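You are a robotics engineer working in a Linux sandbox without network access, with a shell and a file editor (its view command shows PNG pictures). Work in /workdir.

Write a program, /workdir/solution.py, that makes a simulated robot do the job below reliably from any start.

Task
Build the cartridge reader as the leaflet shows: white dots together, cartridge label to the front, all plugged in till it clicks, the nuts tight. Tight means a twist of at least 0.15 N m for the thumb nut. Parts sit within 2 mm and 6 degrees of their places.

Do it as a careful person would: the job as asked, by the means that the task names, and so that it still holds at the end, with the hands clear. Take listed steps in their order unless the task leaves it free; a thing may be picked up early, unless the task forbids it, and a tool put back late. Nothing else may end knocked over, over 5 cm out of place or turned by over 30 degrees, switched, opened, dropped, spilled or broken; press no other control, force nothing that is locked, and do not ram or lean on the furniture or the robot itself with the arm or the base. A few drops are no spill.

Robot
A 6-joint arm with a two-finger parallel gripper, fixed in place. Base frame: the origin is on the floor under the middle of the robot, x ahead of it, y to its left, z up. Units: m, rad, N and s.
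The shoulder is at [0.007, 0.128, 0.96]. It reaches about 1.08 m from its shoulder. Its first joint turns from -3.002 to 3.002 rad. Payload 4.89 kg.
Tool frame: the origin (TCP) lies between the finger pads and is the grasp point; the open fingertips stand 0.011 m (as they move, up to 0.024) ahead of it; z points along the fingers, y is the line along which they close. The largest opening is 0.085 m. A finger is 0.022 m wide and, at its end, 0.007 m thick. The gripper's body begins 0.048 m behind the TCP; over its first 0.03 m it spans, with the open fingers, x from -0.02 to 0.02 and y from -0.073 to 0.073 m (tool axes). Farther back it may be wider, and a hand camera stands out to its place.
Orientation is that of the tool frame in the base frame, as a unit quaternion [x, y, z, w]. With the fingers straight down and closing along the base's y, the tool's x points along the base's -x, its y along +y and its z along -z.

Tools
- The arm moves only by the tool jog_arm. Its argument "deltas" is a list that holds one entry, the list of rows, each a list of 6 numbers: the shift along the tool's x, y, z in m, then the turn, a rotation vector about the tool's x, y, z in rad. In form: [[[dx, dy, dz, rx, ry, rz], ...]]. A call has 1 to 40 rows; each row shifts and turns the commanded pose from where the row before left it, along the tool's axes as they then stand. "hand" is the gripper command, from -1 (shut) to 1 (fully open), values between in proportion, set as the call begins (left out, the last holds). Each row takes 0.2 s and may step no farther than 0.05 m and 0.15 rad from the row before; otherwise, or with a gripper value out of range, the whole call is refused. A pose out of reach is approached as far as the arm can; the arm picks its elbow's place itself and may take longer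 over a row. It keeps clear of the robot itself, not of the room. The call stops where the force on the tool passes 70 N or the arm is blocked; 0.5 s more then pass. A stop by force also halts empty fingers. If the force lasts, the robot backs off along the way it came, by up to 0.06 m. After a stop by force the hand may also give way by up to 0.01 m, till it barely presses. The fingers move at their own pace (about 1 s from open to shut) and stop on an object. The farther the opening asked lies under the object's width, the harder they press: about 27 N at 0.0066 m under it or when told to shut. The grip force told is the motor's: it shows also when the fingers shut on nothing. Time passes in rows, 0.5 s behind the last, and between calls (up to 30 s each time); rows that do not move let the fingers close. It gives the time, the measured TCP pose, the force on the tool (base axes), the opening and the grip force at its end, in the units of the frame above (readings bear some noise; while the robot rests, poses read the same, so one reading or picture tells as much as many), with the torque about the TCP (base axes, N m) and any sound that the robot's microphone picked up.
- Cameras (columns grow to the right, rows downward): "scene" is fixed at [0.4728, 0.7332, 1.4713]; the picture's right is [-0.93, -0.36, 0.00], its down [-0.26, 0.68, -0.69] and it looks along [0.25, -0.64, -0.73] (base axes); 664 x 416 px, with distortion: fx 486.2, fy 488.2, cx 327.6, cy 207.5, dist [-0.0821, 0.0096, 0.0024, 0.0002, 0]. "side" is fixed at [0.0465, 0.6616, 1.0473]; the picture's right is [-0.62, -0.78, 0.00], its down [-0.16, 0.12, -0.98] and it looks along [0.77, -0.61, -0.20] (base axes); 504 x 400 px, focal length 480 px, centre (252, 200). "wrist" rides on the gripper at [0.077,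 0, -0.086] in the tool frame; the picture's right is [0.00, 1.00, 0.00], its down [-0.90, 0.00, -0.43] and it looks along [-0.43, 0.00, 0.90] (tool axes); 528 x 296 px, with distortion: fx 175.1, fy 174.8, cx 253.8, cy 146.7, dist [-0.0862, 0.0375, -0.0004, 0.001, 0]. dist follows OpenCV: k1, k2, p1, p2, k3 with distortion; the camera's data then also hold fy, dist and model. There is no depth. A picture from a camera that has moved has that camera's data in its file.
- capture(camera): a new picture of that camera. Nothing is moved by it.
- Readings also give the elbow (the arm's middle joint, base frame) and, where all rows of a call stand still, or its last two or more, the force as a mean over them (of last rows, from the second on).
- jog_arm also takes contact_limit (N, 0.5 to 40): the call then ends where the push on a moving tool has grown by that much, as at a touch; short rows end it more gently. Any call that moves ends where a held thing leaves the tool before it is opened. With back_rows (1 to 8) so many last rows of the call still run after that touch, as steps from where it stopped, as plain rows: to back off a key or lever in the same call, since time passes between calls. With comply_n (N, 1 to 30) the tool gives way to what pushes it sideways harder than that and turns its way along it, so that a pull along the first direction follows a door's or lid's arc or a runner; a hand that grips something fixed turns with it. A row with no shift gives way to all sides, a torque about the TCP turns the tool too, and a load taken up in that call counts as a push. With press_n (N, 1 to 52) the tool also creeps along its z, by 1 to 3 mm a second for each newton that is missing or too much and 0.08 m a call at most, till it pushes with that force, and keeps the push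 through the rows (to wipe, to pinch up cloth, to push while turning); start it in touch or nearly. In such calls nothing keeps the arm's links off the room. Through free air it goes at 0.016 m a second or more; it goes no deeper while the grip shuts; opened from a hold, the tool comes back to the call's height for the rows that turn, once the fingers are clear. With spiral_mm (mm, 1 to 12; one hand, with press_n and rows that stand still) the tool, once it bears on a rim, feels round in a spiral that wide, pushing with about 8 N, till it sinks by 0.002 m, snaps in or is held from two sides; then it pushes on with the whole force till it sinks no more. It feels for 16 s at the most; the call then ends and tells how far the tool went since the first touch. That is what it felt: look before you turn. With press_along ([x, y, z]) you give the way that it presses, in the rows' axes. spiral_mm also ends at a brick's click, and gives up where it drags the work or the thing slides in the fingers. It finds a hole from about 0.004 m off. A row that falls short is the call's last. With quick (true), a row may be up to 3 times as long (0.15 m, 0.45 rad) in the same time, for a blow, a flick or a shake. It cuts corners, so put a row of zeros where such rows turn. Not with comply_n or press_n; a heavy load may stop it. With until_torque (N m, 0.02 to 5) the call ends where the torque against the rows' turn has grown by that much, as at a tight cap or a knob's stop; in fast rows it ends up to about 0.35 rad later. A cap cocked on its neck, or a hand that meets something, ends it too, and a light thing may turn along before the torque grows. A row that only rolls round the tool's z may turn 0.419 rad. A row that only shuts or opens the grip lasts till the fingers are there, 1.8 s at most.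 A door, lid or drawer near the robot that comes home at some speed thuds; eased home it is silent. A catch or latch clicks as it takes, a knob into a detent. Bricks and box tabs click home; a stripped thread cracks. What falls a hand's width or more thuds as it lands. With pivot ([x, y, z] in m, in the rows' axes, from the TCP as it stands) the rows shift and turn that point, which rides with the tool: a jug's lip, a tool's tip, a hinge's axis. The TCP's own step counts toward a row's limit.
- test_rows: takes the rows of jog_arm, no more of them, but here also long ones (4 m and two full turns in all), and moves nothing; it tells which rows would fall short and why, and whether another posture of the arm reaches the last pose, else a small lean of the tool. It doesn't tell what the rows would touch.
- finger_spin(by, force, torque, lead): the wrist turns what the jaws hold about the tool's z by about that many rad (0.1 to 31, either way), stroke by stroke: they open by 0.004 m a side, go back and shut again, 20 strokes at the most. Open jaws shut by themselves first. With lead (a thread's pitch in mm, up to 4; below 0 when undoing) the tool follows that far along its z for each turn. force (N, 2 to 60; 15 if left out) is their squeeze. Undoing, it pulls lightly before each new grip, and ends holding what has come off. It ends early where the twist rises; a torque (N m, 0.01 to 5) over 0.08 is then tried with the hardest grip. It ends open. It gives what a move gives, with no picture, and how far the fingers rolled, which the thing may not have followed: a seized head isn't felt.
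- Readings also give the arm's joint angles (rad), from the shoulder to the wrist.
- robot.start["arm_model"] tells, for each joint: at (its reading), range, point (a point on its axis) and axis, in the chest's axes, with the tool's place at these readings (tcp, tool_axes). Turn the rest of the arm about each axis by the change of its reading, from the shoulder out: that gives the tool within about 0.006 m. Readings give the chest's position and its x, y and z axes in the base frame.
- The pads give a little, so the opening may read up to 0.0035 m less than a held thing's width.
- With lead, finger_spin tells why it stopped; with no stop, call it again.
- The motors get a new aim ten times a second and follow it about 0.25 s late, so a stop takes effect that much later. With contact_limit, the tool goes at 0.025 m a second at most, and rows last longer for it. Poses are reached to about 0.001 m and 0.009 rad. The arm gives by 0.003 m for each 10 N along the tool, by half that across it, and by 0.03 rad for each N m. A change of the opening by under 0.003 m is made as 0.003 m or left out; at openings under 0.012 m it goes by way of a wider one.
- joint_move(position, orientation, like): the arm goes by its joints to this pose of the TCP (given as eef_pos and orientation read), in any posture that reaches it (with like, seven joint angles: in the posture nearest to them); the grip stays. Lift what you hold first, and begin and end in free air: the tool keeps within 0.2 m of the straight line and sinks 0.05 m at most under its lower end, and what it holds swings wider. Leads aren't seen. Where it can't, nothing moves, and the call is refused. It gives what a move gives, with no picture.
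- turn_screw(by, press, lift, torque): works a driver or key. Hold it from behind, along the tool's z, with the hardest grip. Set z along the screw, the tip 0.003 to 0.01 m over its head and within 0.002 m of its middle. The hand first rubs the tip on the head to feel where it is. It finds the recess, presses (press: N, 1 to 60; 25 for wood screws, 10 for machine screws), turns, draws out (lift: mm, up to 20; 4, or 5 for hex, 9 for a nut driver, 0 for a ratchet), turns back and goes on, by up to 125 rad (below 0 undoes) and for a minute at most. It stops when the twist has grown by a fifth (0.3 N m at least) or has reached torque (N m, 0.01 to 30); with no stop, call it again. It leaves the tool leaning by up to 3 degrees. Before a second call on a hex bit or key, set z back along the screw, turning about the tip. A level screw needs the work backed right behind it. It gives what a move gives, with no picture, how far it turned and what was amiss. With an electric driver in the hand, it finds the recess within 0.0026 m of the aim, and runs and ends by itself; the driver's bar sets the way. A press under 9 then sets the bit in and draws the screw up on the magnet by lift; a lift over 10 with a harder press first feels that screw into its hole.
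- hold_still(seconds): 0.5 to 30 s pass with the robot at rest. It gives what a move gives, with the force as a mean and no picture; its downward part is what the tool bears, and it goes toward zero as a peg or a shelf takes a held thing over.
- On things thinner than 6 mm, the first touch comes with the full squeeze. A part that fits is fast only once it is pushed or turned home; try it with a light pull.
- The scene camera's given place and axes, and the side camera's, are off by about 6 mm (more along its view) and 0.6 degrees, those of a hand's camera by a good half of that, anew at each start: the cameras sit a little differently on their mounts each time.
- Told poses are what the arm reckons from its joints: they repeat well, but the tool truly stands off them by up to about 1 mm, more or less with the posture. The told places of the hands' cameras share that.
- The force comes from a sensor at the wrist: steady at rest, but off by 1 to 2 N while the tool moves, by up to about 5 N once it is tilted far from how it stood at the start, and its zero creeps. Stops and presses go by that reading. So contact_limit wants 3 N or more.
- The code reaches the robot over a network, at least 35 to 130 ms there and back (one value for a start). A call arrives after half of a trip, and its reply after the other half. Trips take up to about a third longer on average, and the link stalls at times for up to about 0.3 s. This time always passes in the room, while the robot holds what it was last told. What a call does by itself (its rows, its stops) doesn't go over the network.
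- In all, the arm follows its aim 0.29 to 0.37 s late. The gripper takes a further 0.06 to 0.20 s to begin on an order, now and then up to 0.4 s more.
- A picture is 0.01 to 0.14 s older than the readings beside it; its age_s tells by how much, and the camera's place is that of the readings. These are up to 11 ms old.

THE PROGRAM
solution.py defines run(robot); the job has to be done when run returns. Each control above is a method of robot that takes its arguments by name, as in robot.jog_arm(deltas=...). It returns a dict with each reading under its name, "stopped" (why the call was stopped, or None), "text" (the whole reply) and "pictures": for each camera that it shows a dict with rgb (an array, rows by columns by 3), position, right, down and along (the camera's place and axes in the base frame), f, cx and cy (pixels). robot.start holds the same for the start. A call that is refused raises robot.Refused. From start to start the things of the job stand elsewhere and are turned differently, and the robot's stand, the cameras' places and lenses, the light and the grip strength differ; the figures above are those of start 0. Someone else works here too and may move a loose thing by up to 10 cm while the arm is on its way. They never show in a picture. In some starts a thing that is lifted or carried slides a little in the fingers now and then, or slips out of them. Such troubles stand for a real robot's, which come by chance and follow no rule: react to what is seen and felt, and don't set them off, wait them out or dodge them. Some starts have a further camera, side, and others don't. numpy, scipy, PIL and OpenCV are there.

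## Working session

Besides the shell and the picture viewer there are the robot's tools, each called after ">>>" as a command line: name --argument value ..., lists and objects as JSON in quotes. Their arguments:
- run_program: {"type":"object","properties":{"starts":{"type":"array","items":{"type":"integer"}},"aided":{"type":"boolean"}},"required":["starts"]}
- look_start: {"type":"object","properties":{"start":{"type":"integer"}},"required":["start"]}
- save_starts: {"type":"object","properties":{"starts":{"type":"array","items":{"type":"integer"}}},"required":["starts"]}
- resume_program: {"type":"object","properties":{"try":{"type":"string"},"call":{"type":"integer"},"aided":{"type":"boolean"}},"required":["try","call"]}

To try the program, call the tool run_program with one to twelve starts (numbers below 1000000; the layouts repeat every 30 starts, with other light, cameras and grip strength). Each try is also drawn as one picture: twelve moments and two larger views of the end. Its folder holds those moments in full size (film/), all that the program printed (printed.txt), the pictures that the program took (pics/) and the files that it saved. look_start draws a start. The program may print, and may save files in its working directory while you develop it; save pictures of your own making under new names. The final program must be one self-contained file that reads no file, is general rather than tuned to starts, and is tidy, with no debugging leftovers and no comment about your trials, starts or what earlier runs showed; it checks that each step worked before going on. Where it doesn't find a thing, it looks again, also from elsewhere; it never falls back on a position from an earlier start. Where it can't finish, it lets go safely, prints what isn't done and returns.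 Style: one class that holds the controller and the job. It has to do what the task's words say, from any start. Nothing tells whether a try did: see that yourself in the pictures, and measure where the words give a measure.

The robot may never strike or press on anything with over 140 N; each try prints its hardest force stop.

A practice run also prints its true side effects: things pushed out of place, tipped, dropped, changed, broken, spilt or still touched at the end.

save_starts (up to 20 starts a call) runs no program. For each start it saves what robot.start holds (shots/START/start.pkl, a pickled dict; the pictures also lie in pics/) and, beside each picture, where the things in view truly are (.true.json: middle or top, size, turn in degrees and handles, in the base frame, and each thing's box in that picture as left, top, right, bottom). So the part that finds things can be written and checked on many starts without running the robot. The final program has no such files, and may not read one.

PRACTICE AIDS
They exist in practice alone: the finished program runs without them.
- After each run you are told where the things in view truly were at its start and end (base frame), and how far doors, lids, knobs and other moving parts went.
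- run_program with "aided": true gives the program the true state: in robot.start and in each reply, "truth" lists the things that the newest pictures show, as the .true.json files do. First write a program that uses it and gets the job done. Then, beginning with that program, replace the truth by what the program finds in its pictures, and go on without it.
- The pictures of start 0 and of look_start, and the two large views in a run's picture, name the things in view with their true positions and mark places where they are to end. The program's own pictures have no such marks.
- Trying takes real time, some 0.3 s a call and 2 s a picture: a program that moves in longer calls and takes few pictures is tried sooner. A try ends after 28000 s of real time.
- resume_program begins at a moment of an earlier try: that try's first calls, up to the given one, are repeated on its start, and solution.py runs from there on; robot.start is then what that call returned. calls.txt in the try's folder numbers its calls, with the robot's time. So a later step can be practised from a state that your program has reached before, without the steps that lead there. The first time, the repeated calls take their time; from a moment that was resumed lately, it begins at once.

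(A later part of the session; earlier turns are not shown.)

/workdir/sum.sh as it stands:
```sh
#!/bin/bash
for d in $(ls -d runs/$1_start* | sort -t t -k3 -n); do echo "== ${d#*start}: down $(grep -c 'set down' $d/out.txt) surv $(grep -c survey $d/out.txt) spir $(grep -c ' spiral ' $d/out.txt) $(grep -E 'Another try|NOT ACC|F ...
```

```bash
cd /workdir; ls; ./sum.sh 037 | cut -c1-260 | head -120
```

```text
P0.npy
a.txt
b.txt
ba0.py
cam.py
cases.py
d0.npy
dev.py
devbase.py
dims.json
dims_base.json
dims_cartridge.json
dims_chip.json
dims_controller.json
dims_cover.json
dims_display.json
dims_knob.json
dims_nut.json
dims_spacer.json
ds.py
e.py
eyes.pkl
geo.py
head.py
head_v1.py
head_v2.py
head_v3.py
head_v4.py
head_v5.py
head_v6.py
head_v8.py
job.py
job_v1.py
job_v2.py
job_v3.py
job_v4.py
job_v5.py
job_v6.py
job_v8.py
lay.py
lg.py
lib.py
lib2.py
main.py
mk.sh
models.py
mon.py
out.txt
ov.py
pics
plates.pkl
plug.py
pv.py
runs
sh.sh
sheet.py
shots
sol_024.py
solution.py
start0
sum.sh
t1.py
t10.py
t11.py
t12.py
t13.py
t14.py
t15.py
t16.py
t17.py
t18.py
t19.py
t2.py
t20.py
t21.py
t22.py
t23.py
t24.py
t25.py
t26.py
t27.py
t28.py
t29.py
t3.py
t30.py
t31.py
t32.py
t33.py
t34.py
t35.py
t36.py
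t37.py
t38.py
t39.py
t4.py
t40.py
t41.py
t42.py
t43.py
t44.py
t45.py
t46.py
t47.py
t48.py
t49.py
t5.py
t50.py
t51.py
t52.py
t6.py
t7.py
t8.py
t9.py
tr.py
v
== 83: down 5 surv 8 spir 0 chip: it slipped out of the fingers.|NA inf|nut: the fingers met something.|NA inf|cartridge: injected drop.|NA inf|Not finished: the cartridge wasn't found.|
== 84: down 3 surv 23 spir 1 chip: injected drop.|NA inf|chip: the grip missed it.|NA inf|chip: the grip missed it.|NA inf|chip: the grip missed it.|NA inf|chip: the grip missed it.|NA inf|chip: the grip missed it.|NA inf|chip: the fingers met something.|NA in
== 85: down 3 surv 1 spir 0 POP|NA 1.5|POP|NA 1.4|POP|NA 1.7|POP|NA 1.6|POP|NA 1.8|controller: injected drop.|NA inf|FINISHED|
== 86: down 5 surv 3 spir 0 controller: injected drop.|NA inf|FINISHED|
== 87: down 3 surv 1 spir 0 controller: injected drop.|NA inf|FINISHED|
== 88: down 2 surv 1 spir 0 chip: injected drop.|NA inf|FINISHED|
== 89: down 5 surv 3 spir 1 controller: injected drop.|NA inf|controller: the fingers met something.|NA inf|controller: the fingers met something.|NA inf|FINISHED|
== 90: down 3 surv 1 spir 0 chip: the grip missed it.|NA inf|controller: injected drop.|NA inf|FINISHED|
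== 91: down 10 surv 1 spir 0 spacer: it slipped out of the fingers.|NA inf|board: it wouldn't go into its place.|nut: it slipped out of the fingers.|NA inf|cartridge: injected drop.|NA inf|cartridge: the grip missed it.|NA inf|cartridge: it wouldn't go into it
== 92: down 3 surv 1 spir 0 chip: injected drop.|NA inf|FINISHED|
== 93: down 2 surv 4 spir 0 POP|NA 1.6|cartridge: injected drop.|NA inf|Not finished: the cartridge wasn't found.|
== 94: down 2 surv 4 spir 0 spacer: it slipped out of the fingers.|NA inf|cartridge: injected drop.|NA inf|Not finished: the cartridge wasn't found.|
```

```bash
cd /workdir; grep -A3 RECHECK runs/037_start*/out.txt | cut -c1-220 | head -80
```

```text
runs/037_start83/out.txt:RECHECK failed the grip missed it
runs/037_start83/out.txt-1641 p224 free knob [ 618.4 -222.5  748.2] yaw 0.0 tilt 1.6 | err [0.4 0.5 1.2] yaw 0 true tilt 0
runs/037_start83/out.txt-1641 p224 found knob [ 618.4 -222.5  748.2] yaw 0.0 tilt 0.0 | err [0.4 0.5 1.2] yaw 0 true tilt 0
runs/037_start83/out.txt-1652 p224 gripped knob [ 618.4 -222.5  748.2] yaw -119.9 tilt 0.0 | err [0.4 0.5 1.2] yaw 0 true tilt 0 19.6 19.5 [ 0.  0.  0.  0.  0. -0.]
--
runs/037_start84/out.txt:RECHECK failed the grip missed it
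runs/037_start84/out.txt-2467 p500 free knob [ 718.3 -256.   747.4] yaw 0.0 tilt 0.2 | err [0.3 1.  0.4] yaw 0 true tilt 0
runs/037_start84/out.txt-2467 p500 found knob [ 718.3 -256.   747.4] yaw 0.0 tilt 0.0 | err [0.3 1.  0.4] yaw 0 true tilt 0
runs/037_start84/out.txt-2478 p500 gripped knob [ 718.3 -256.   747.4] yaw -120.0 tilt 0.0 | err [0.3 1.  0.4] yaw 0 true tilt 0 19.6 19.5 [ 0.  0.  0.  0.  0. -0.]
--
runs/037_start85/out.txt:RECHECK failed the grip missed it
runs/037_start85/out.txt-1686 p226 free knob [ 476.9 -339.4  747. ] yaw -0.0 tilt 1.6 | err [-0.1  0.6 -0. ] yaw 0 true tilt 0
runs/037_start85/out.txt-1686 p226 found knob [ 476.9 -339.5  746.9] yaw -0.0 tilt 0.0 | err [-0.1  0.5 -0.1] yaw 0 true tilt 0
runs/037_start85/out.txt-1698 p226 gripped knob [ 476.9 -339.5  746.9] yaw -149.9 tilt 0.0 | err [-0.1  0.5 -0.1] yaw 0 true tilt 0 19.7 19.5 [-0.  0.  0.  0.  0.  0.]
--
runs/037_start86/out.txt:RECHECK failed the grip missed it
runs/037_start86/out.txt-1645 p221 free knob [ 646.5 -161.3  751.6] yaw -0.0 tilt 0.8 | err [0.5 0.7 0.6] yaw 0 true tilt 0
runs/037_start86/out.txt-1645 p221 found knob [ 646.5 -161.3  751.6] yaw -0.0 tilt 0.0 | err [0.5 0.7 0.6] yaw 0 true tilt 0
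runs/037_start86/out.txt-1656 p221 gripped knob [ 646.5 -161.3  751.6] yaw -120.1 tilt 0.0 | err [0.5 0.7 0.6] yaw 0 true tilt 0 19.6 19.5 [ 0. -0.  0.  0.  0.  0.]
--
runs/037_start87/out.txt:RECHECK failed the grip missed it
runs/037_start87/out.txt-1462 p192 free knob [ 702.1 -315.9  747.6] yaw 0.0 tilt 1.3 | err [0.1 0.1 0.6] yaw 0 true tilt 0
runs/037_start87/out.txt-1462 p192 found knob [ 702.1 -315.9  747.6] yaw 0.0 tilt 0.0 | err [0.1 0.1 0.6] yaw 0 true tilt 0
runs/037_start87/out.txt-1473 p192 gripped knob [ 702.1 -315.9  747.6] yaw -119.7 tilt 0.0 | err [0.1 0.1 0.6] yaw 0 true tilt 0 19.6 19.5 [ 0.  0.  0. -0. -0. -0.]
--
runs/037_start88/out.txt:RECHECK failed the grip missed it
runs/037_start88/out.txt-1523 p192 free knob [ 630.4 -124.6  751.6] yaw -0.0 tilt 1.8 | err [0.4 0.4 0.6] yaw 0 true tilt 0
runs/037_start88/out.txt-1523 p192 found knob [ 630.5 -124.6  751.6] yaw -0.0 tilt 0.0 | err [0.5 0.4 0.6] yaw 0 true tilt 0
runs/037_start88/out.txt-1534 p192 gripped knob [ 630.5 -124.6  751.6] yaw -120.0 tilt 0.0 | err [0.5 0.4 0.6] yaw 0 true tilt 0 20.0 19.5 [ 0.  0.  0. -0.  0. -0.]
--
runs/037_start89/out.txt:RECHECK failed the grip missed it
runs/037_start89/out.txt-1729 p221 free knob [ 729.8 -251.8  747.6] yaw -0.0 tilt 1.5 | err [-0.2  0.2  0.6] yaw 0 true tilt 0
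runs/037_start89/out.txt-1729 p221 found knob [ 729.8 -251.9  747.5] yaw -0.0 tilt 0.0 | err [-0.2  0.1  0.5] yaw 0 true tilt 0
runs/037_start89/out.txt-1740 p221 gripped knob [ 729.8 -251.9  747.5] yaw -120.0 tilt 0.0 | err [-0.2  0.1  0.5] yaw 0 true tilt 0 20.0 19.5 [-0. -0.  0. -0.  0.  0.]
--
runs/037_start90/out.txt:RECHECK failed the grip missed it
runs/037_start90/out.txt-1550 p204 free knob [ 763.7 -192.5  749.2] yaw 0.2 tilt 13.8 | err [0.7 0.5 0.2] yaw 0 true tilt 13
runs/037_start90/out.txt-1550 p204 found knob [ 763.7 -192.5  749.2] yaw 0.2 tilt 13.8 | err [0.7 0.5 0.2] yaw 0 true tilt 13
runs/037_start90/out.txt-1560 p204 gripped knob [ 763.7 -192.5  749.2] yaw 1.4 tilt 13.8 | err [0.7 0.5 0.2] yaw 0 true tilt 13 19.8 19.5 [ -5.  -0.   2.  22.   0. 179.]
--
runs/037_start91/out.txt:RECHECK failed the grip missed it
runs/037_start91/out.txt-1724 p225 free knob [ 650.3 -333.9  747.2] yaw -0.0 tilt 1.4 | err [-0.7  0.1  0.2] yaw 0 true tilt 0
runs/037_start91/out.txt-1724 p225 found knob [ 650.3 -334.   747.2] yaw -0.0 tilt 0.0 | err [-0.7  0.   0.2] yaw 0 true tilt 0
runs/037_start91/out.txt-1735 p225 gripped knob [ 650.3 -334.   747.2] yaw -134.9 tilt 0.0 | err [-0.7  0.   0.2] yaw 0 true tilt 0 19.6 19.5 [ 0. -0.  0.  0. -0.  0.]
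--
runs/037_start92/out.txt:RECHECK failed the grip missed it
runs/037_start92/out.txt-1484 p193 free knob [ 687.2 -321.4  747.5] yaw -0.0 tilt 2.5 | err [0.2 0.6 0.5] yaw 0 true tilt 0
runs/037_start92/out.txt-1484 p193 found knob [ 687.3 -321.5  747.4] yaw -0.0 tilt 0.0 | err [0.3 0.5 0.4] yaw 0 true tilt 0
runs/037_start92/out.txt-1495 p193 gripped knob [ 687.3 -321.5  747.4] yaw -134.7 tilt 0.0 | err [0.3 0.5 0.4] yaw 0 true tilt 0 19.6 19.5 [ 0.  0.  0. -0.  0. -0.]
--
runs/037_start93/out.txt:RECHECK failed the grip missed it
runs/037_start93/out.txt-1461 p184 free knob [ 495.7 -167.9  751. ] yaw -0.0 tilt 2.1 | err [-0.3  0.1  0. ] yaw 0 true tilt 0
runs/037_start93/out.txt-1461 p184 found knob [ 495.8 -168.   750.9] yaw -0.0 tilt 0.0 | err [-0.2 -0.  -0.1] yaw 0 true tilt 0
runs/037_start93/out.txt-1472 p184 gripped knob [ 495.8 -168.   750.9] yaw -134.9 tilt 0.0 | err [-0.2 -0.  -0.1] yaw 0 true tilt 0 19.2 19.5 [ 0.  0. -0.  0. -0.  0.]
--
runs/037_start94/out.txt:RECHECK failed the grip missed it
runs/037_start94/out.txt-1492 p188 free knob [ 642.9 -167.5  750.8] yaw -0.0 tilt 2.4 | err [ 0.9  0.5 -0.2] yaw 0 true tilt 0
runs/037_start94/out.txt-1492 p188 found knob [ 643.  -167.7  750.6] yaw -0.0 tilt 0.0 | err [ 1.   0.3 -0.4] yaw 0 true tilt 0
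runs/037_start94/out.txt-1503 p188 gripped knob [ 643.  -167.7  750.6] yaw -119.9 tilt 0.0 | err [ 1.   0.3 -0.4] yaw 0 true tilt 0 19.7 19.5 [ 0.  0.  0. -0. -0. -0.]
```

```bash
cd /workdir; cat head.py
```

```text
from collections import namedtuple
from contextlib import suppress
from itertools import product
from types import SimpleNamespace

import cv2
import numpy as np
from scipy.optimize import least_squares, linprog
from scipy.spatial.transform import Rotation, Slerp

cv2.setNumThreads(1)
UP = np.array([0., 0., 1.])
STUDS = np.array([[52., 75, 0], [-52, 75, 0], [52, -75, 0], [-52, -75, 0]])
RINGS = STUDS + UP * 8.6
DOTS = np.array([[8., 66, 8.6], [-28, 66, 8.6], [8, 16, 8.6], [-30, 11, 8.6]])


def frame(place=(0, 0, 0), yaw=0., pitch=0., roll=0.):
    """A 4 x 4 pose from a place (mm) and three angles (degrees)."""
    pose = np.eye(4)
    pose[:3, :3] = Rotation.from_euler('ZYX', [yaw, pitch, roll], degrees=True).as_matrix()
    pose[:3, 3] = place
    return pose


def nudged(pose, step):
    """The pose shifted by step[:3] (mm) and turned by step[3:6] (degrees), along its own axes."""
    change = np.eye(4)
    change[:3, :3] = cv2.Rodrigues(np.radians(step[3:6]))[0]
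    change[:3, 3] = step[:3]
    return pose @ change


def step_between(a, b):
    change = np.linalg.inv(a) @ b
    return np.r_[change[:3, 3], Rotation.from_matrix(change[:3, :3]).as_rotvec(degrees=True)]


def carry(pose, points):
    return np.asarray(points, float) @ pose[:3, :3].T + pose[:3, 3]


def yaw_of(pose):
    return np.degrees(np.arctan2(-pose[0, 1], pose[1, 1]))


def tilt_of(pose):
    return np.degrees(np.arccos(np.clip(pose[2, 2], -1, 1)))


def wrap(angle):
    return (angle + 180) % 360 - 180


def tip_ahead(opening):
    """How far the fingertips stand ahead of the TCP."""
    return np.interp(opening, [15, 25, 35, 45, 60, 85], [24, 23.5, 22.7, 21.4, 18.4, 11.5])


def project(view, points, eye=None):
    """Pixels of points in the base frame; eye corrects the told camera."""
    eye = view.eye if eye is None else eye
    camera = nudged(view.told, eye)
    local = (np.asarray(points, float) - camera[:3, 3]) @ camera[:3, :3]
    x, y = np.moveaxis(np.clip(local[..., :2] / np.maximum(local[..., 2:], 1), -2, 2), -1, 0)
    k1, k2, p1, p2, k3 = view.dist
    r2 = x * x + y * y
    radial = 1 + r2 * (k1 + r2 * (k2 + r2 * k3))
    bent = np.stack([x * radial + 2 * p1 * x * y + p2 * (r2 + 2 * x * x),
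                     y * radial + 2 * p2 * x * y + p1 * (r2 + 2 * y * y)], -1)
    return bent * view.focal * (1 + eye[8] / 100) + view.centre + eye[6:8]


def make_view(picture, gap, opening, eye, gains):
    """A picture of the hand camera, whose told place lies by gap off the arm's readings."""
    told = frame(np.array(picture['position']) * 1000 - gap)
    u, _, vt = np.linalg.svd(np.array([picture['right'], picture['down'], picture['along']]).T)
    told[:3, :3] = u @ vt
    view = SimpleNamespace(
        rgb=np.asarray(picture['rgb'], np.float32) * gains, told=told, tool=told @ np.linalg.inv(MOUNT), eye=eye,
        opening=opening, focal=np.array([picture['f'], picture.get('fy', picture['f'])]),
        centre=np.array([picture['cx'], picture['cy']]), dist=picture.get('dist', np.zeros(5)))
    view.free, view.shades = unhidden(view), shades(view.rgb)
    return view


def unhidden(view):
    """The mask of the pixels that the gripper doesn't cover."""
    half, tip = view.opening / 2, tip_ahead(view.opening)
    pad = [(x, half + y, tip - z) for x in (-11, 11) for y, z in ((0, 0), (8, 0), (0, 38), (14, 38))]
    link = [(x, y, z) for x in (-18, 18) for y, z in ((half, tip - 38), (half + 28, tip - 40), (80, -55), (80, -70), (8, -55))]
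    body = [(x, y, z) for x, z in ((20, -46), (-20, -46), (40, -70)) for y in (-75, 75)]
    free = np.ones(view.rgb.shape[:2], np.uint8)
    for solid in (pad, link, body):
        for side in (1, -1):
            pixels = project(view, carry(view.tool, np.array(solid) * [1, side, 1]))
            cv2.fillConvexPoly(free, cv2.convexHull(pixels.round().astype(np.int32)), 0)
    return cv2.erode(free, np.ones((5, 5), np.uint8), borderValue=0)


def sample(view, image, points, blend=cv2.INTER_LINEAR):
    """The values of an image of the view at a table of points."""
    return cv2.remap(image, project(view, points).astype(np.float32), None, blend)


def plan(view, pose, half, step):
    """The view laid onto the xy plane of pose, and where that is seen; rows go with x, columns with y."""
    n = np.round(np.broadcast_to(half, 2) / step).astype(int)
    x, y = np.mgrid[-n[0]:n[0] + 1, -n[1]:n[1] + 1] * step
    pixels = project(view, carry(pose, np.stack([x, y, 0 * x], -1))).astype(np.float32)
    return (cv2.remap(view.rgb, pixels, None, cv2.INTER_CUBIC),
            cv2.remap(view.free, pixels, None, cv2.INTER_NEAREST) > 0)


def spot_mark(view, pose, point, outer, inner, reach):
    """The pixel of a bright ring or dot that lies within reach of a point of the board, or None."""
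    step, margin = .4, outer + 2
    around = pose @ frame(point)
    image, seen = plan(view, around, margin + reach, step)
    n = round(margin / step)
    radius = np.hypot(*np.mgrid[-n:n + 1, -n:n + 1]) * step
    shape = cv2.GaussianBlur(((radius < outer) & (radius >= inner)).astype(np.float32), (0, 0), 1.8)
    match = cv2.matchTemplate(image @ np.float32([1, 1, -.5]), shape, cv2.TM_CCOEFF_NORMED)
    i, j = np.unravel_index(match.argmax(), match.shape)
    if match[i, j] < .75 or not 0 < min(i, j) <= max(i, j) < len(match) - 1:
        return None
    if seen[i:i + 2 * n, j:j + 2 * n].mean() < .95:
        return None
    peak = [k + (a - c) / (a + c - 2 * b) / 2 - len(match) // 2
            for k, (a, b, c) in ((i, match[i - 1:i + 2, j]), (j, match[i, j - 1:j + 2]))]
    return project(view, carry(around, [peak[0] * step, peak[1] * step, 0]))


def board_marks(view, pose, reach):
    marks = [(point, spot_mark(view, pose, point, 6.6, 2.5, reach)) for point in RINGS]
    if reach <= 3:
        marks += [(point, spot_mark(view, pose, point, 2.2, 0, reach)) for point in DOTS]
    return [(view, point, pixel) for point, pixel in marks if pixel is not None]


def box(x, y, at=(0, 0), corner=0):
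    """The outline of a rectangle, x by y, with rounded corners if asked."""
    angles = np.radians([[a + b for b in ((0, 45, 90) if corner else (45,))] for a in (0, 90, 180, 270)])
    signs = np.array([[1, 1], [-1, 1], [-1, -1], [1, -1]])[:, None]
    arcs = corner * np.stack([np.cos(angles), np.sin(angles)], -1)
    return (signs * [x / 2 - corner, y / 2 - corner] + arcs).reshape(-1, 2) + at


def disc(diameter, at=(0, 0)):
    angles = np.linspace(0, 2 * np.pi, 16 if diameter > 6 else 10, endpoint=False)
    return np.c_[np.cos(angles), np.sin(angles)] * diameter / 2 * (1 + 3.3 / len(angles) ** 2) + at


def corners(solid):
    outline, low, high = solid[:3]
    return np.r_[np.c_[outline, np.full(len(outline), low)], np.c_[outline, np.full(len(outline), high)]]


def coverage(grid, polygons):
    """How much of each pixel lies inside all of the convex polygons."""
    lines = []
    for polygon in polygons:
        hull = cv2.convexHull(polygon.astype(np.float32))[:, 0]
        edge = np.roll(hull, -1, 0) - hull
        normal = edge[:, ::-1] * np.float32([-1, 1]) / (np.hypot(*edge.T)[:, None] + 1e-9)
        lines.append(np.c_[normal, -(normal * hull).sum(1)])
    return np.clip((np.concatenate(lines) @ grid).min(0) + .5, 0, 1)


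def faces(grid, solids, to_pixels, height):
    """Each pixel's share of the background and of each solid's side and end, seen from that height."""
    shares = np.zeros((1 + 2 * len(solids), grid.shape[1]), np.float32)
    shares[0] = 1
    for k, solid in enumerate(solids):
        low, high = solid[1:3]
        bottom, top = np.split(to_pixels(corners(solid)), 2)
        if high > low:
            layers = [[np.r_[bottom, top]], [top] if height > high else [bottom] if height < low else []]
        elif height < low:
            layers = []
        else:
            layers = [[bottom], [bottom, top]] if high < low else [[], [top]]
        for index, polygons in enumerate(layers, 1 + 2 * k):
            if polygons:
                cover = coverage(grid, polygons)
                shares[:index] *= 1 - cover
                shares[index] = cover
    return shares


def smooth(images, sigma):
    return np.array([cv2.GaussianBlur(image, (0, 0), sigma) for image in images])


def patches_of(views, solids, pose):
    """The parts of the views around a model, with each pixel's place in an ideal camera."""
    points = carry(pose, np.concatenate([corners(solid) for solid in solids]))
    patches = []
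    for view in views:
        pixels = project(view, points)
        left, top = np.maximum(pixels.min(0) - 8, 0).astype(int)
        right, bottom = np.minimum(pixels.max(0) + 9, view.free.shape[::-1]).astype(int)
        if min(right - left, bottom - top) < 12:
            continue
        focal, centre = view.focal * (1 + view.eye[8] / 100), view.centre + view.eye[6:8]
        lens = np.array([[focal[0], 0, centre[0]], [0, focal[1], centre[1]], [0, 0, 1]])
        raw = np.mgrid[top:bottom, left:right][::-1].reshape(2, -1).T.astype(np.float32)
        ideal = cv2.undistortPoints(raw[:, None], lens, view.dist)[:, 0] * focal[0]
        patches.append(SimpleNamespace(
            rgb=view.rgb[top:bottom, left:right].transpose(2, 0, 1).copy(), free=view.free[top:bottom, left:right],
            grid=np.float32([*ideal.T, np.ones(len(ideal))]), focal=focal[0], camera=nudged(view.told, view.eye)))
    return patches


def render(patch, solids, pose):
    local = np.linalg.inv(patch.camera) @ pose

    def to_pixels(points):
        points = carry(local, points)
        return points[:, :2] / points[:, 2:] * patch.focal

    height = np.linalg.inv(local)[2, 3]
    return faces(patch.grid, solids, to_pixels, height).reshape(-1, *patch.free.shape)


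def paint(patch, image, shares):
    """The colours, slowly varying over each face, that explain the image best."""
    flat, free = shares.reshape(len(shares), -1), patch.free.ravel()
    pixels = image.reshape(3, -1).T
    colours = np.linalg.solve((flat * free) @ flat.T + .1 * np.eye(len(flat)),
                              (flat * free) @ pixels + .1 * pixels.mean(0)).astype(np.float32)
    rest = image - (colours.T @ flat).reshape(image.shape)
    fields = np.broadcast_to(colours[:, :, None, None], (len(flat), *image.shape)).copy()
    for field, share in zip(fields, shares):
        pure = np.float32(share > .93) * patch.free
        if pure.sum() > 30:
            local = smooth([*(rest * pure), pure], 2.5)
            field += local[:3] / (local[3] + .01)
    return fields


def fit(patches, solids, start, slack, blurs=(1.5, 1.5, 1, 1, .5, .5, 0, 0, 0, 0)):
    """The pose near start in which the model explains the patches best, and the misfit that is left.

    slack tells how far each of the pose's six figures is expected to be off.
    """
    slack = np.array(slack, float)
    size = max(np.abs(solid[0]).max() for solid in solids)
    probes = np.diag([.2] * 3 + [10 / size] * 3)[slack > 0]
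    pose, misfit = start, 0
    for blur in blurs:
        sigma = np.hypot(.7, blur)
        stiffness = np.diag(slack[slack > 0] ** -2.)
        pull = -stiffness @ step_between(start, pose)[slack > 0]
        misfit = 0
        for patch in patches:
            image = smooth(patch.rgb, blur) if blur else patch.rgb
            sharp = render(patch, solids, pose)
            shares = smooth(sharp, sigma)
            fields = paint(patch, image, shares)
            rest = image - np.einsum('kij,kcij->cij', shares, fields)
            changes = [render(patch, solids, nudged(pose, probe)) - sharp for probe in probes]
            slopes = np.array([smooth(np.einsum('kij,kcij->cij', change, fields), sigma).ravel() / probe.sum()
                               for change, probe in zip(changes, probes)])
            squares = (rest ** 2).sum(0)
            weights = np.tile((patch.free / (squares + 30 ** 2)).ravel(), 3) / sigma ** 2
            stiffness += (slopes * weights) @ slopes.T
            pull += (slopes * weights) @ rest.ravel()
            misfit += (patch.free * np.log1p(squares / 30 ** 2)).sum()
        step = np.zeros(6)
        step[slack > 0] = 1.4 * np.linalg.solve(stiffness, pull)
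        pose = nudged(pose, step)
    return SimpleNamespace(pose=pose, misfit=misfit)


def shades(rgb):
    """Masks of the colours that tell the things apart."""
    hue, strength, value = cv2.split(cv2.cvtColor(cv2.GaussianBlur(rgb, (0, 0), .6), cv2.COLOR_RGB2HSV))

    def tint(low, high, least):
        return ((hue - low) % 360 < high - low) & (strength > least) & (value > 60)

    mat, table = tint(190, 214.5, .5), tint(125, 190, .17)
    grey = (strength * value < 55) & ~table
    dark, white, brass = grey & (value < 125), (strength < .33) & (value > 140) & ~table, tint(30, 90, .12)
    return dict(
        mat=mat, table=table, ground=mat | table, grey=grey, dark=dark, dim=value < 145,
        black=dark & (strength * value < 25),
        white=white, brass=brass | grey & (value > 215), shiny=brass | white,
        clear=tint(125, 220, .1) & (value > 90) & ~dark, slate=tint(200, 235, .15) & ~mat, navy=tint(214.5, 245, .2),
        purple=tint(240, 300, .2), red=tint(-22, 12, .25), orange=tint(13, 33, .45))


def shade_plans(views, names, pose, half, step):
    """Top views of some colours' masks on the xy plane of pose, each place taken from the nearest views."""
    n = np.round(np.broadcast_to(half, 2) / step).astype(int)
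    x, y = np.mgrid[-n[0]:n[0] + 1, -n[1]:n[1] + 1] * step
    points = carry(pose, np.stack([x, y, 0 * x], -1))
    sums, total = np.zeros((len(names), *x.shape)), 1e-40
    for view in views:
        pixels = project(view, points).astype(np.float32)
        weight = cv2.remap(view.free, pixels, None, cv2.INTER_NEAREST) * ((points - view.told[:3, 3]) ** 2).sum(-1) ** -4.
        sums += [cv2.remap(np.float32(view.shades[name]), pixels, None, cv2.INTER_LINEAR) * weight for name in names]
        total += weight
    return np.float32(sums / total)


def search(views, kind, middle, half, on_ground=True):
    """Places around middle that look like that kind of thing: (score, pose), best first."""
    solids = MODELS[kind]
    first = next(solid for solid in solids if solid[3])
    size = np.hypot(*first[0].T).max() + 7
    step = 1.25 if size < 50 else 2.5
    around = first[3] if not on_ground else 'clear' if kind == 'cartridge' else 'ground'
    names = [*sorted({solid[3] for solid in solids if solid[3]}), around]
    n = round(size / step)
    plans = shade_plans(views, names, frame([*middle[:2], middle[2] + first[2]]), np.add(half, n * step), step)
    if not on_ground:
        plans[-1] = 1 - plans[-1]
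    yaws = [0] if kind in ROUND else np.arange(0, 360, 10 if size < 50 else 5)
    scores = []
    for yaw in yaws:
        labels = np.zeros((2 * n + 1, 2 * n + 1), np.uint8)
        for outline, _, _, name in solids:
            pixels = outline @ frame(yaw=yaw)[1::-1, :2].T / step + n
            cv2.fillConvexPoly(labels, (pixels * 16).round().astype(np.int32), names.index(name) + 1 if name else 99, shift=4)
        away = cv2.distanceTransform(np.uint8(labels == 0), cv2.DIST_L2, 3) * step
        labels[(away > 2.5) & (away < 6.5)] = len(names)
        masks = [np.float32(labels == k + 1) for k in range(len(names))]
        scores.append(np.prod([
            (cv2.matchTemplate(plan, mask / mask.sum(), cv2.TM_CCORR) + .02) ** min(1, mask.sum() * step ** 2 / 70)
            for plan, mask in zip(plans, masks)], 0))
    best = np.max(scores, 0)
    peaks = []
    while len(peaks) < 8 and best.max() > .15:
        i, j = np.unravel_index(best.argmax(), best.shape)
        place = middle + np.r_[(np.array([i, j]) - np.array(best.shape) // 2) * step, 0]
        peaks.append((float(best[i, j]), frame(place, yaws[np.argmax([score[i, j] for score in scores])])))
        cv2.circle(best, (int(j), int(i)), round(size / step * .7), 0, -1)
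    return peaks


def colour_balance(view):
    """The gains that give the mat and the table their usual colours."""
    return np.float32([150, 275, 318]) / sum(np.median(view.rgb[view.shades[name] & (view.free > 0)], 0) for name in ('mat', 'table'))


def adjust(marks, pose, slack, eye_slack=None):
    """The board's pose that fits its marks, the camera's corrections if they may vary too, and the miss in pixels."""
    eye = marks[0][0].eye

    def corrections(x):
        return eye if eye_slack is None else x[6:] * eye_slack

    def misses(x):
        board = nudged(pose, x[:6] * slack)
        return np.concatenate([project(view, carry(board, point), corrections(x)) - pixel
                               for view, point, pixel in marks] + [.15 * x])

    start = np.zeros(6) if eye_slack is None else np.r_[np.zeros(6), eye / eye_slack]
    best = least_squares(misses, start, loss='soft_l1', f_scale=.3)
    return nudged(pose, best.x[:6] * slack), corrections(best.x), np.sqrt(np.mean(best.fun[:2 * len(marks)] ** 2))


def read_dot(views, kind, pose, slack):
    """The exact pose of a chip or module by its white dot, or None where that doesn't show."""
    point = next(np.r_[outline.mean(0), high] for outline, _, high, name in MODELS[kind] if name == 'white')
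    marks = [(view, point, spot_mark(view, pose, point, 2.2, 0, 3.4)) for view in views]
    marks = [mark for mark in marks if mark[2] is not None]
    if len(marks) < .7 * len(views):
        return None
    pose, _, miss = adjust(marks, pose, np.array(slack))
    return pose if miss < .6 else None


def read_rim(views, kind, start, slack, widest=14):
    """The exact pose of a plate by its rim, a bright line on the cover and an edge of colour on the board, or None."""
    outward = np.repeat([[1., 0, 0], [-1, 0, 0], [0, 1, 0], [0, -1, 0]], 12, 0)
    along = outward[:, [1, 0, 2]] * np.tile(np.linspace(-.8, .8, 12), 4)[:, None]
    half, middle = RIMS[kind]
    rim = (outward + along) * half + middle
    pose, change = start, np.zeros(6)
    for reach in np.geomspace(widest, 2, 4):
        across = carry(pose, rim[:, None] + outward[:, None] * np.arange(-reach - 2, reach + 2.1, .25)[:, None])
        hits = []
        for view in views:
            pixels = project(view, across).astype(np.float32)
            red, green, _ = cv2.split(cv2.remap(view.rgb, pixels, None, cv2.INTER_CUBIC))
            if kind == 'cover':
                ridge = red[:, 8:-8] - np.maximum(red[:, :-16], red[:, 16:])
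            else:
                purple = np.cumsum(np.clip(red - green, -70, 15), 1)
                ridge = (2 * purple[:, 8:-8] - purple[:, :-16] - purple[:, 16:]) / 8
            free = cv2.remap(view.free, pixels, None, cv2.INTER_NEAREST)
            ridge = ridge * free[:, :-16] * free[:, 16:]
            seen = free[:, len(free.T) // 2] & (ridge.max(1) > 15)
            hits += [(nudged(view.told, view.eye)[:3, 3], across[k, 8 + ridge[k].argmax()], rim[k], outward[k])
                     for k in np.flatnonzero(seen)]
        if len(hits) < 6 * len(views):
            return None
        cameras, points, rims, normals = np.swapaxes(hits, 0, 1)

        def misses(x):
            near, far = carry(np.linalg.inv(nudged(start, x * slack)), [cameras, points])
            met = near + (far - near) * ((rims - near) / (far - near))[:, 2:]
            return np.r_[((met - rims) * normals).sum(1), .3 * x]

        best = least_squares(misses, change, loss='cauchy', f_scale=reach / 7)
        pose, change = nudged(start, best.x * slack), best.x
    agreeing = np.abs(normals[np.abs(best.fun[:-6]) < .6, :2]).sum(0)
    return pose if agreeing.min() >= 6 * len(views) else None


def came_along(before, after, pose):
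    """Whether the plate in that pose has moved with the hand from one view to the next, rather than stayed."""
    first, seen = plan(before, pose, (55, 80), 1.)
    stayed, moved = (plan(after, where, (55, 80), 1.) for where in (pose, after.tool @ np.linalg.inv(before.tool) @ pose))
    seen &= stayed[1]
    return np.abs(moved[0] - first)[seen].sum() < np.abs(stayed[0] - first)[seen].sum()


def outline_map(view, kind):
    """Where the view shows the outline of a flat part; a line that stands alone counts most."""
    if kind == 'cover':
        marks = np.clip((cv2.morphologyEx(view.rgb[..., 0], cv2.MORPH_TOPHAT, np.ones((4, 4))) - 8) / 14, 0, 1)
    else:
        solid = cv2.morphologyEx(np.float32(view.shades[MODELS[kind][0][3]]), cv2.MORPH_CLOSE, np.ones((9, 9)))
        marks = cv2.morphologyEx(solid, cv2.MORPH_GRADIENT, np.ones((2, 2)))
    return marks * view.free / (cv2.GaussianBlur(marks, (0, 0), 4) + .1)


def search_outline(views, kind, middle, half):
    """The score and pose of a plate or a fallen cartridge around middle. In four close views it may lean, too."""
    slant, counted = (35, 4) if len(views) == 4 else (3, 2)
    size, centre = RIMS[kind]
    outlines = [outline_map(view, kind) for view in views]
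    square = np.array([(*point, 0) for s in np.linspace(-.85, .85, 5) for point in ((1, s), (-1, s), (s, 1), (s, -1))])
    chance = np.random.default_rng(0)
    guesses = chance.uniform(-1, 1, (30000, 6)) * [*half, slant, 90, slant, slant] + [*middle + UP * max(slant, centre[2]), 0, 0, 0]
    spread = np.repeat([.75, 46 / size[0]], 3) * np.where([1, 1, 0, 1, 0, 0], 1, slant / 35)
    for blur in np.geomspace(7, 1.2, 16):
        rims = guesses[:, None, :3] + square * size @ Rotation.from_euler('ZYX', guesses[:, 3:], degrees=True).inv().as_matrix()
        scores = np.sort([sample(view, cv2.GaussianBlur(outline, (0, 0), blur) ** .5, rims).mean(1)
                          for view, outline in zip(views, outlines)], 0)[-counted:].mean(0)
        best = guesses[np.argsort(-scores)[:400]]
        guesses = np.r_[best, best.repeat(20, 0) + chance.normal(0, blur * spread, (8000, 6))]
    # The outline is the same both ways round: a plate's dark slot or the cartridge's white label tells which.
    if kind in PLATES:
        marks, images = square * [7.5, 29, 0] + [40, 0, 10], [np.float32(view.shades['black']) for view in views]
    else:
        marks = np.r_[square * [9, 15, 0] + [14, 0, 4], square[:, ::-1] * [0, 6, 3] + [29, 0, 0]]
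        images = [view.rgb.min(2) for view in views]
    pose = max((frame(best[0, :3], *best[0, 3:]) @ frame(yaw=turn) for turn in (0, 180)),
               key=lambda pose: sum(sample(view, image, carry(pose, [marks])).sum() for view, image in zip(views, images)))
    return scores.max() * (tilt_of(pose) < 50), pose @ (frame(np.negative(centre)) if kind in PLATES else frame((-29, 0, 0), 0, 90))


def room_map(views, pose, half, name):
    """Top view, in steps of 2 mm, of where any of the views shows that shade."""
    x, y = np.mgrid[-half:half + 1:2, -half:half + 1:2]
    points = carry(pose, np.stack([x, y, 0 * x], -1))
    return points, np.max([sample(view, view.shades[name] * view.free, points, cv2.INTER_NEAREST) for view in views], 0)


def unchanged(view, earlier):
    """Where a view shows the same as the earlier one that was taken from its place."""
    old = min(earlier, key=lambda other: np.abs(other.told - view.told).sum())
    now, then = (cv2.GaussianBlur(image, (0, 0), .7) for image in (view.rgb, old.rgb))
    then *= np.median(now / (then + 1), (0, 1))
    around = np.ones((3, 3), np.uint8)
    same = np.maximum(now - cv2.dilate(then, around), cv2.erode(then, around) - now).max(2) < 18
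    return cv2.morphologyEx(np.uint8(same), cv2.MORPH_OPEN, np.ones((5, 5), np.uint8))


def share(views, name, points):
    """For each point, the share of the views with a free sight of it that show that shade there."""
    free = [sample(view, view.free, points[None], cv2.INTER_NEAREST)[0] for view in views]
    shown = [sample(view, view.shades[name] * view.free, points[None], cv2.INTER_NEAREST)[0] for view in views]
    return np.sum(shown, 0) / np.maximum(np.sum(free, 0), 1)


def lumps(points, filled):
    """The patches of a top view: their points, and the sides and pose of the rectangle around each, longest in y."""
    count, labels = cv2.connectedComponents(cv2.morphologyEx(np.uint8(filled), cv2.MORPH_OPEN, np.ones((3, 3), np.uint8)))
    for patch in (points[labels == k] for k in range(1, count)):
        centre, sides, angle = cv2.minAreaRect(np.float32(patch[:, :2]))
        pose = frame((*centre, patch[0, 2]), angle + 90 * (sides[0] > sides[1]))
        yield SimpleNamespace(points=patch, width=min(sides) + 2, length=max(sides) + 2, pose=pose)


MODELS = dict(
    base=[(box(126, 172, corner=6), 0, 10, 'slate'), (box(6.4, 70.4, (-59, 0)), 10, 10, None)],
    spacer=[(disc(13.2), 0, 9.8, 'white'), (disc(5.4), 9.8, 0, None)],
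    board=[(box(124, 170), 7, 8.6, 'purple'), (box(17, 62, (40, 0)), 8.6, 20.6, 'dark')],
    chip=[(box(16, 35), 0, 5.3, None), (box(13.4, 36.2), 4.8, 8.2, 'dark'),
          (box(4.7, 21, (0, -3.2)), 8.2, 8.2, None), (disc(4.4, (0, 14.3)), 8.2, 8.2, 'white')],
    display=[(box(25.6, 32.3), 4.5, 8.2, None), (box(27.3, 42), 8.2, 9.6, 'red'),
             (disc(4.3, (0, 17.4)), 9.6, 9.6, 'white'), (box(19.4, 32.7, (0, -2.8)), 9.6, 12.3, 'grey')],
    controller=[(box(18, 41), 1, 8.2, None), (box(18, 44.5), 8.2, 9.8, 'navy'),
                (disc(4.4, (0, 17.9)), 9.8, 9.8, 'white'), (box(8.2, 8.2, (0, .9)), 9.8, 10.3, 'dim'),
                (box(7, 8.6, (0, -18.5)), 9.8, 12.4, 'grey')],
    cover=[(box(18.6, 61.4), 25, 33.6, 'dark')],
    nut=[(disc(21.3), 3.8, 11.8, 'shiny'), (disc(5.5), 11.8, 2, 'dim')],
    cartridge=[(box(8.7, 51.5), 5.5, 58, 'orange'), (box(2.8, 14.2, (-2.3, 0)), 58, 58, 'white')],
    knob=[(disc(19.7), 0, 14.5, 'red')])
# The parts that may fall on their heads, as they look then.
HEADS = dict(nut=[(disc(21.3), 0, 8), (disc(11), 8, 11.8), (disc(5.5), 11.8, 2)], knob=[(disc(19.7), 0, 14.5), (disc(6), 14.5, 4)])
# What else stands in the fingers' way: the mat with its pegs and ribs, studs, sockets, the shaft, the clear plate.
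BULK = dict(
    mat=[(box(300, 640, (-10, 0)), -4, 0)] + [(box(3, 3, (-110, y)), 0, 5) for y in (-66, -22, 22, 66)]
    + [(box(90, 3, (65, y)), 0, 7) for y in (155, 275)],
    base=[(box(4, 4, stud[:2]), 10, 56) for stud in STUDS],
    board=[(box(17, 37, (x, 42)), 8.6, 12.6) for x in (8, -28)]
    + [(box(18, 42, (8, -10)), 8.6, 17), (box(26, 33, (-30, -10)), 8.6, 17), (box(6, 6, (-12, -50)), 8.6, 47)],
    cover=[(box(126, 172, (-40, 0)), 0, 24)])
ROUND = ('spacer', 'nut', 'knob')
PLATES = ('board', 'cover')
RIMS = dict(board=((62, 85, 0), (0, 0, 8.6)), cover=((62.75, 85.75, 0), (-40, 0, 24.1)),
            cartridge=((29.5, 26.2, 0), (0, 0, 4.4)))
# The parts that stand on two rows of pins: half the distance between the rows, and half their length.
PINS = dict(chip=(7.6, 17), display=(11.4, 15), controller=(7.6, 19))
MOUNT = frame((76.8, 0, -86), 90, 0, -25.49)
```

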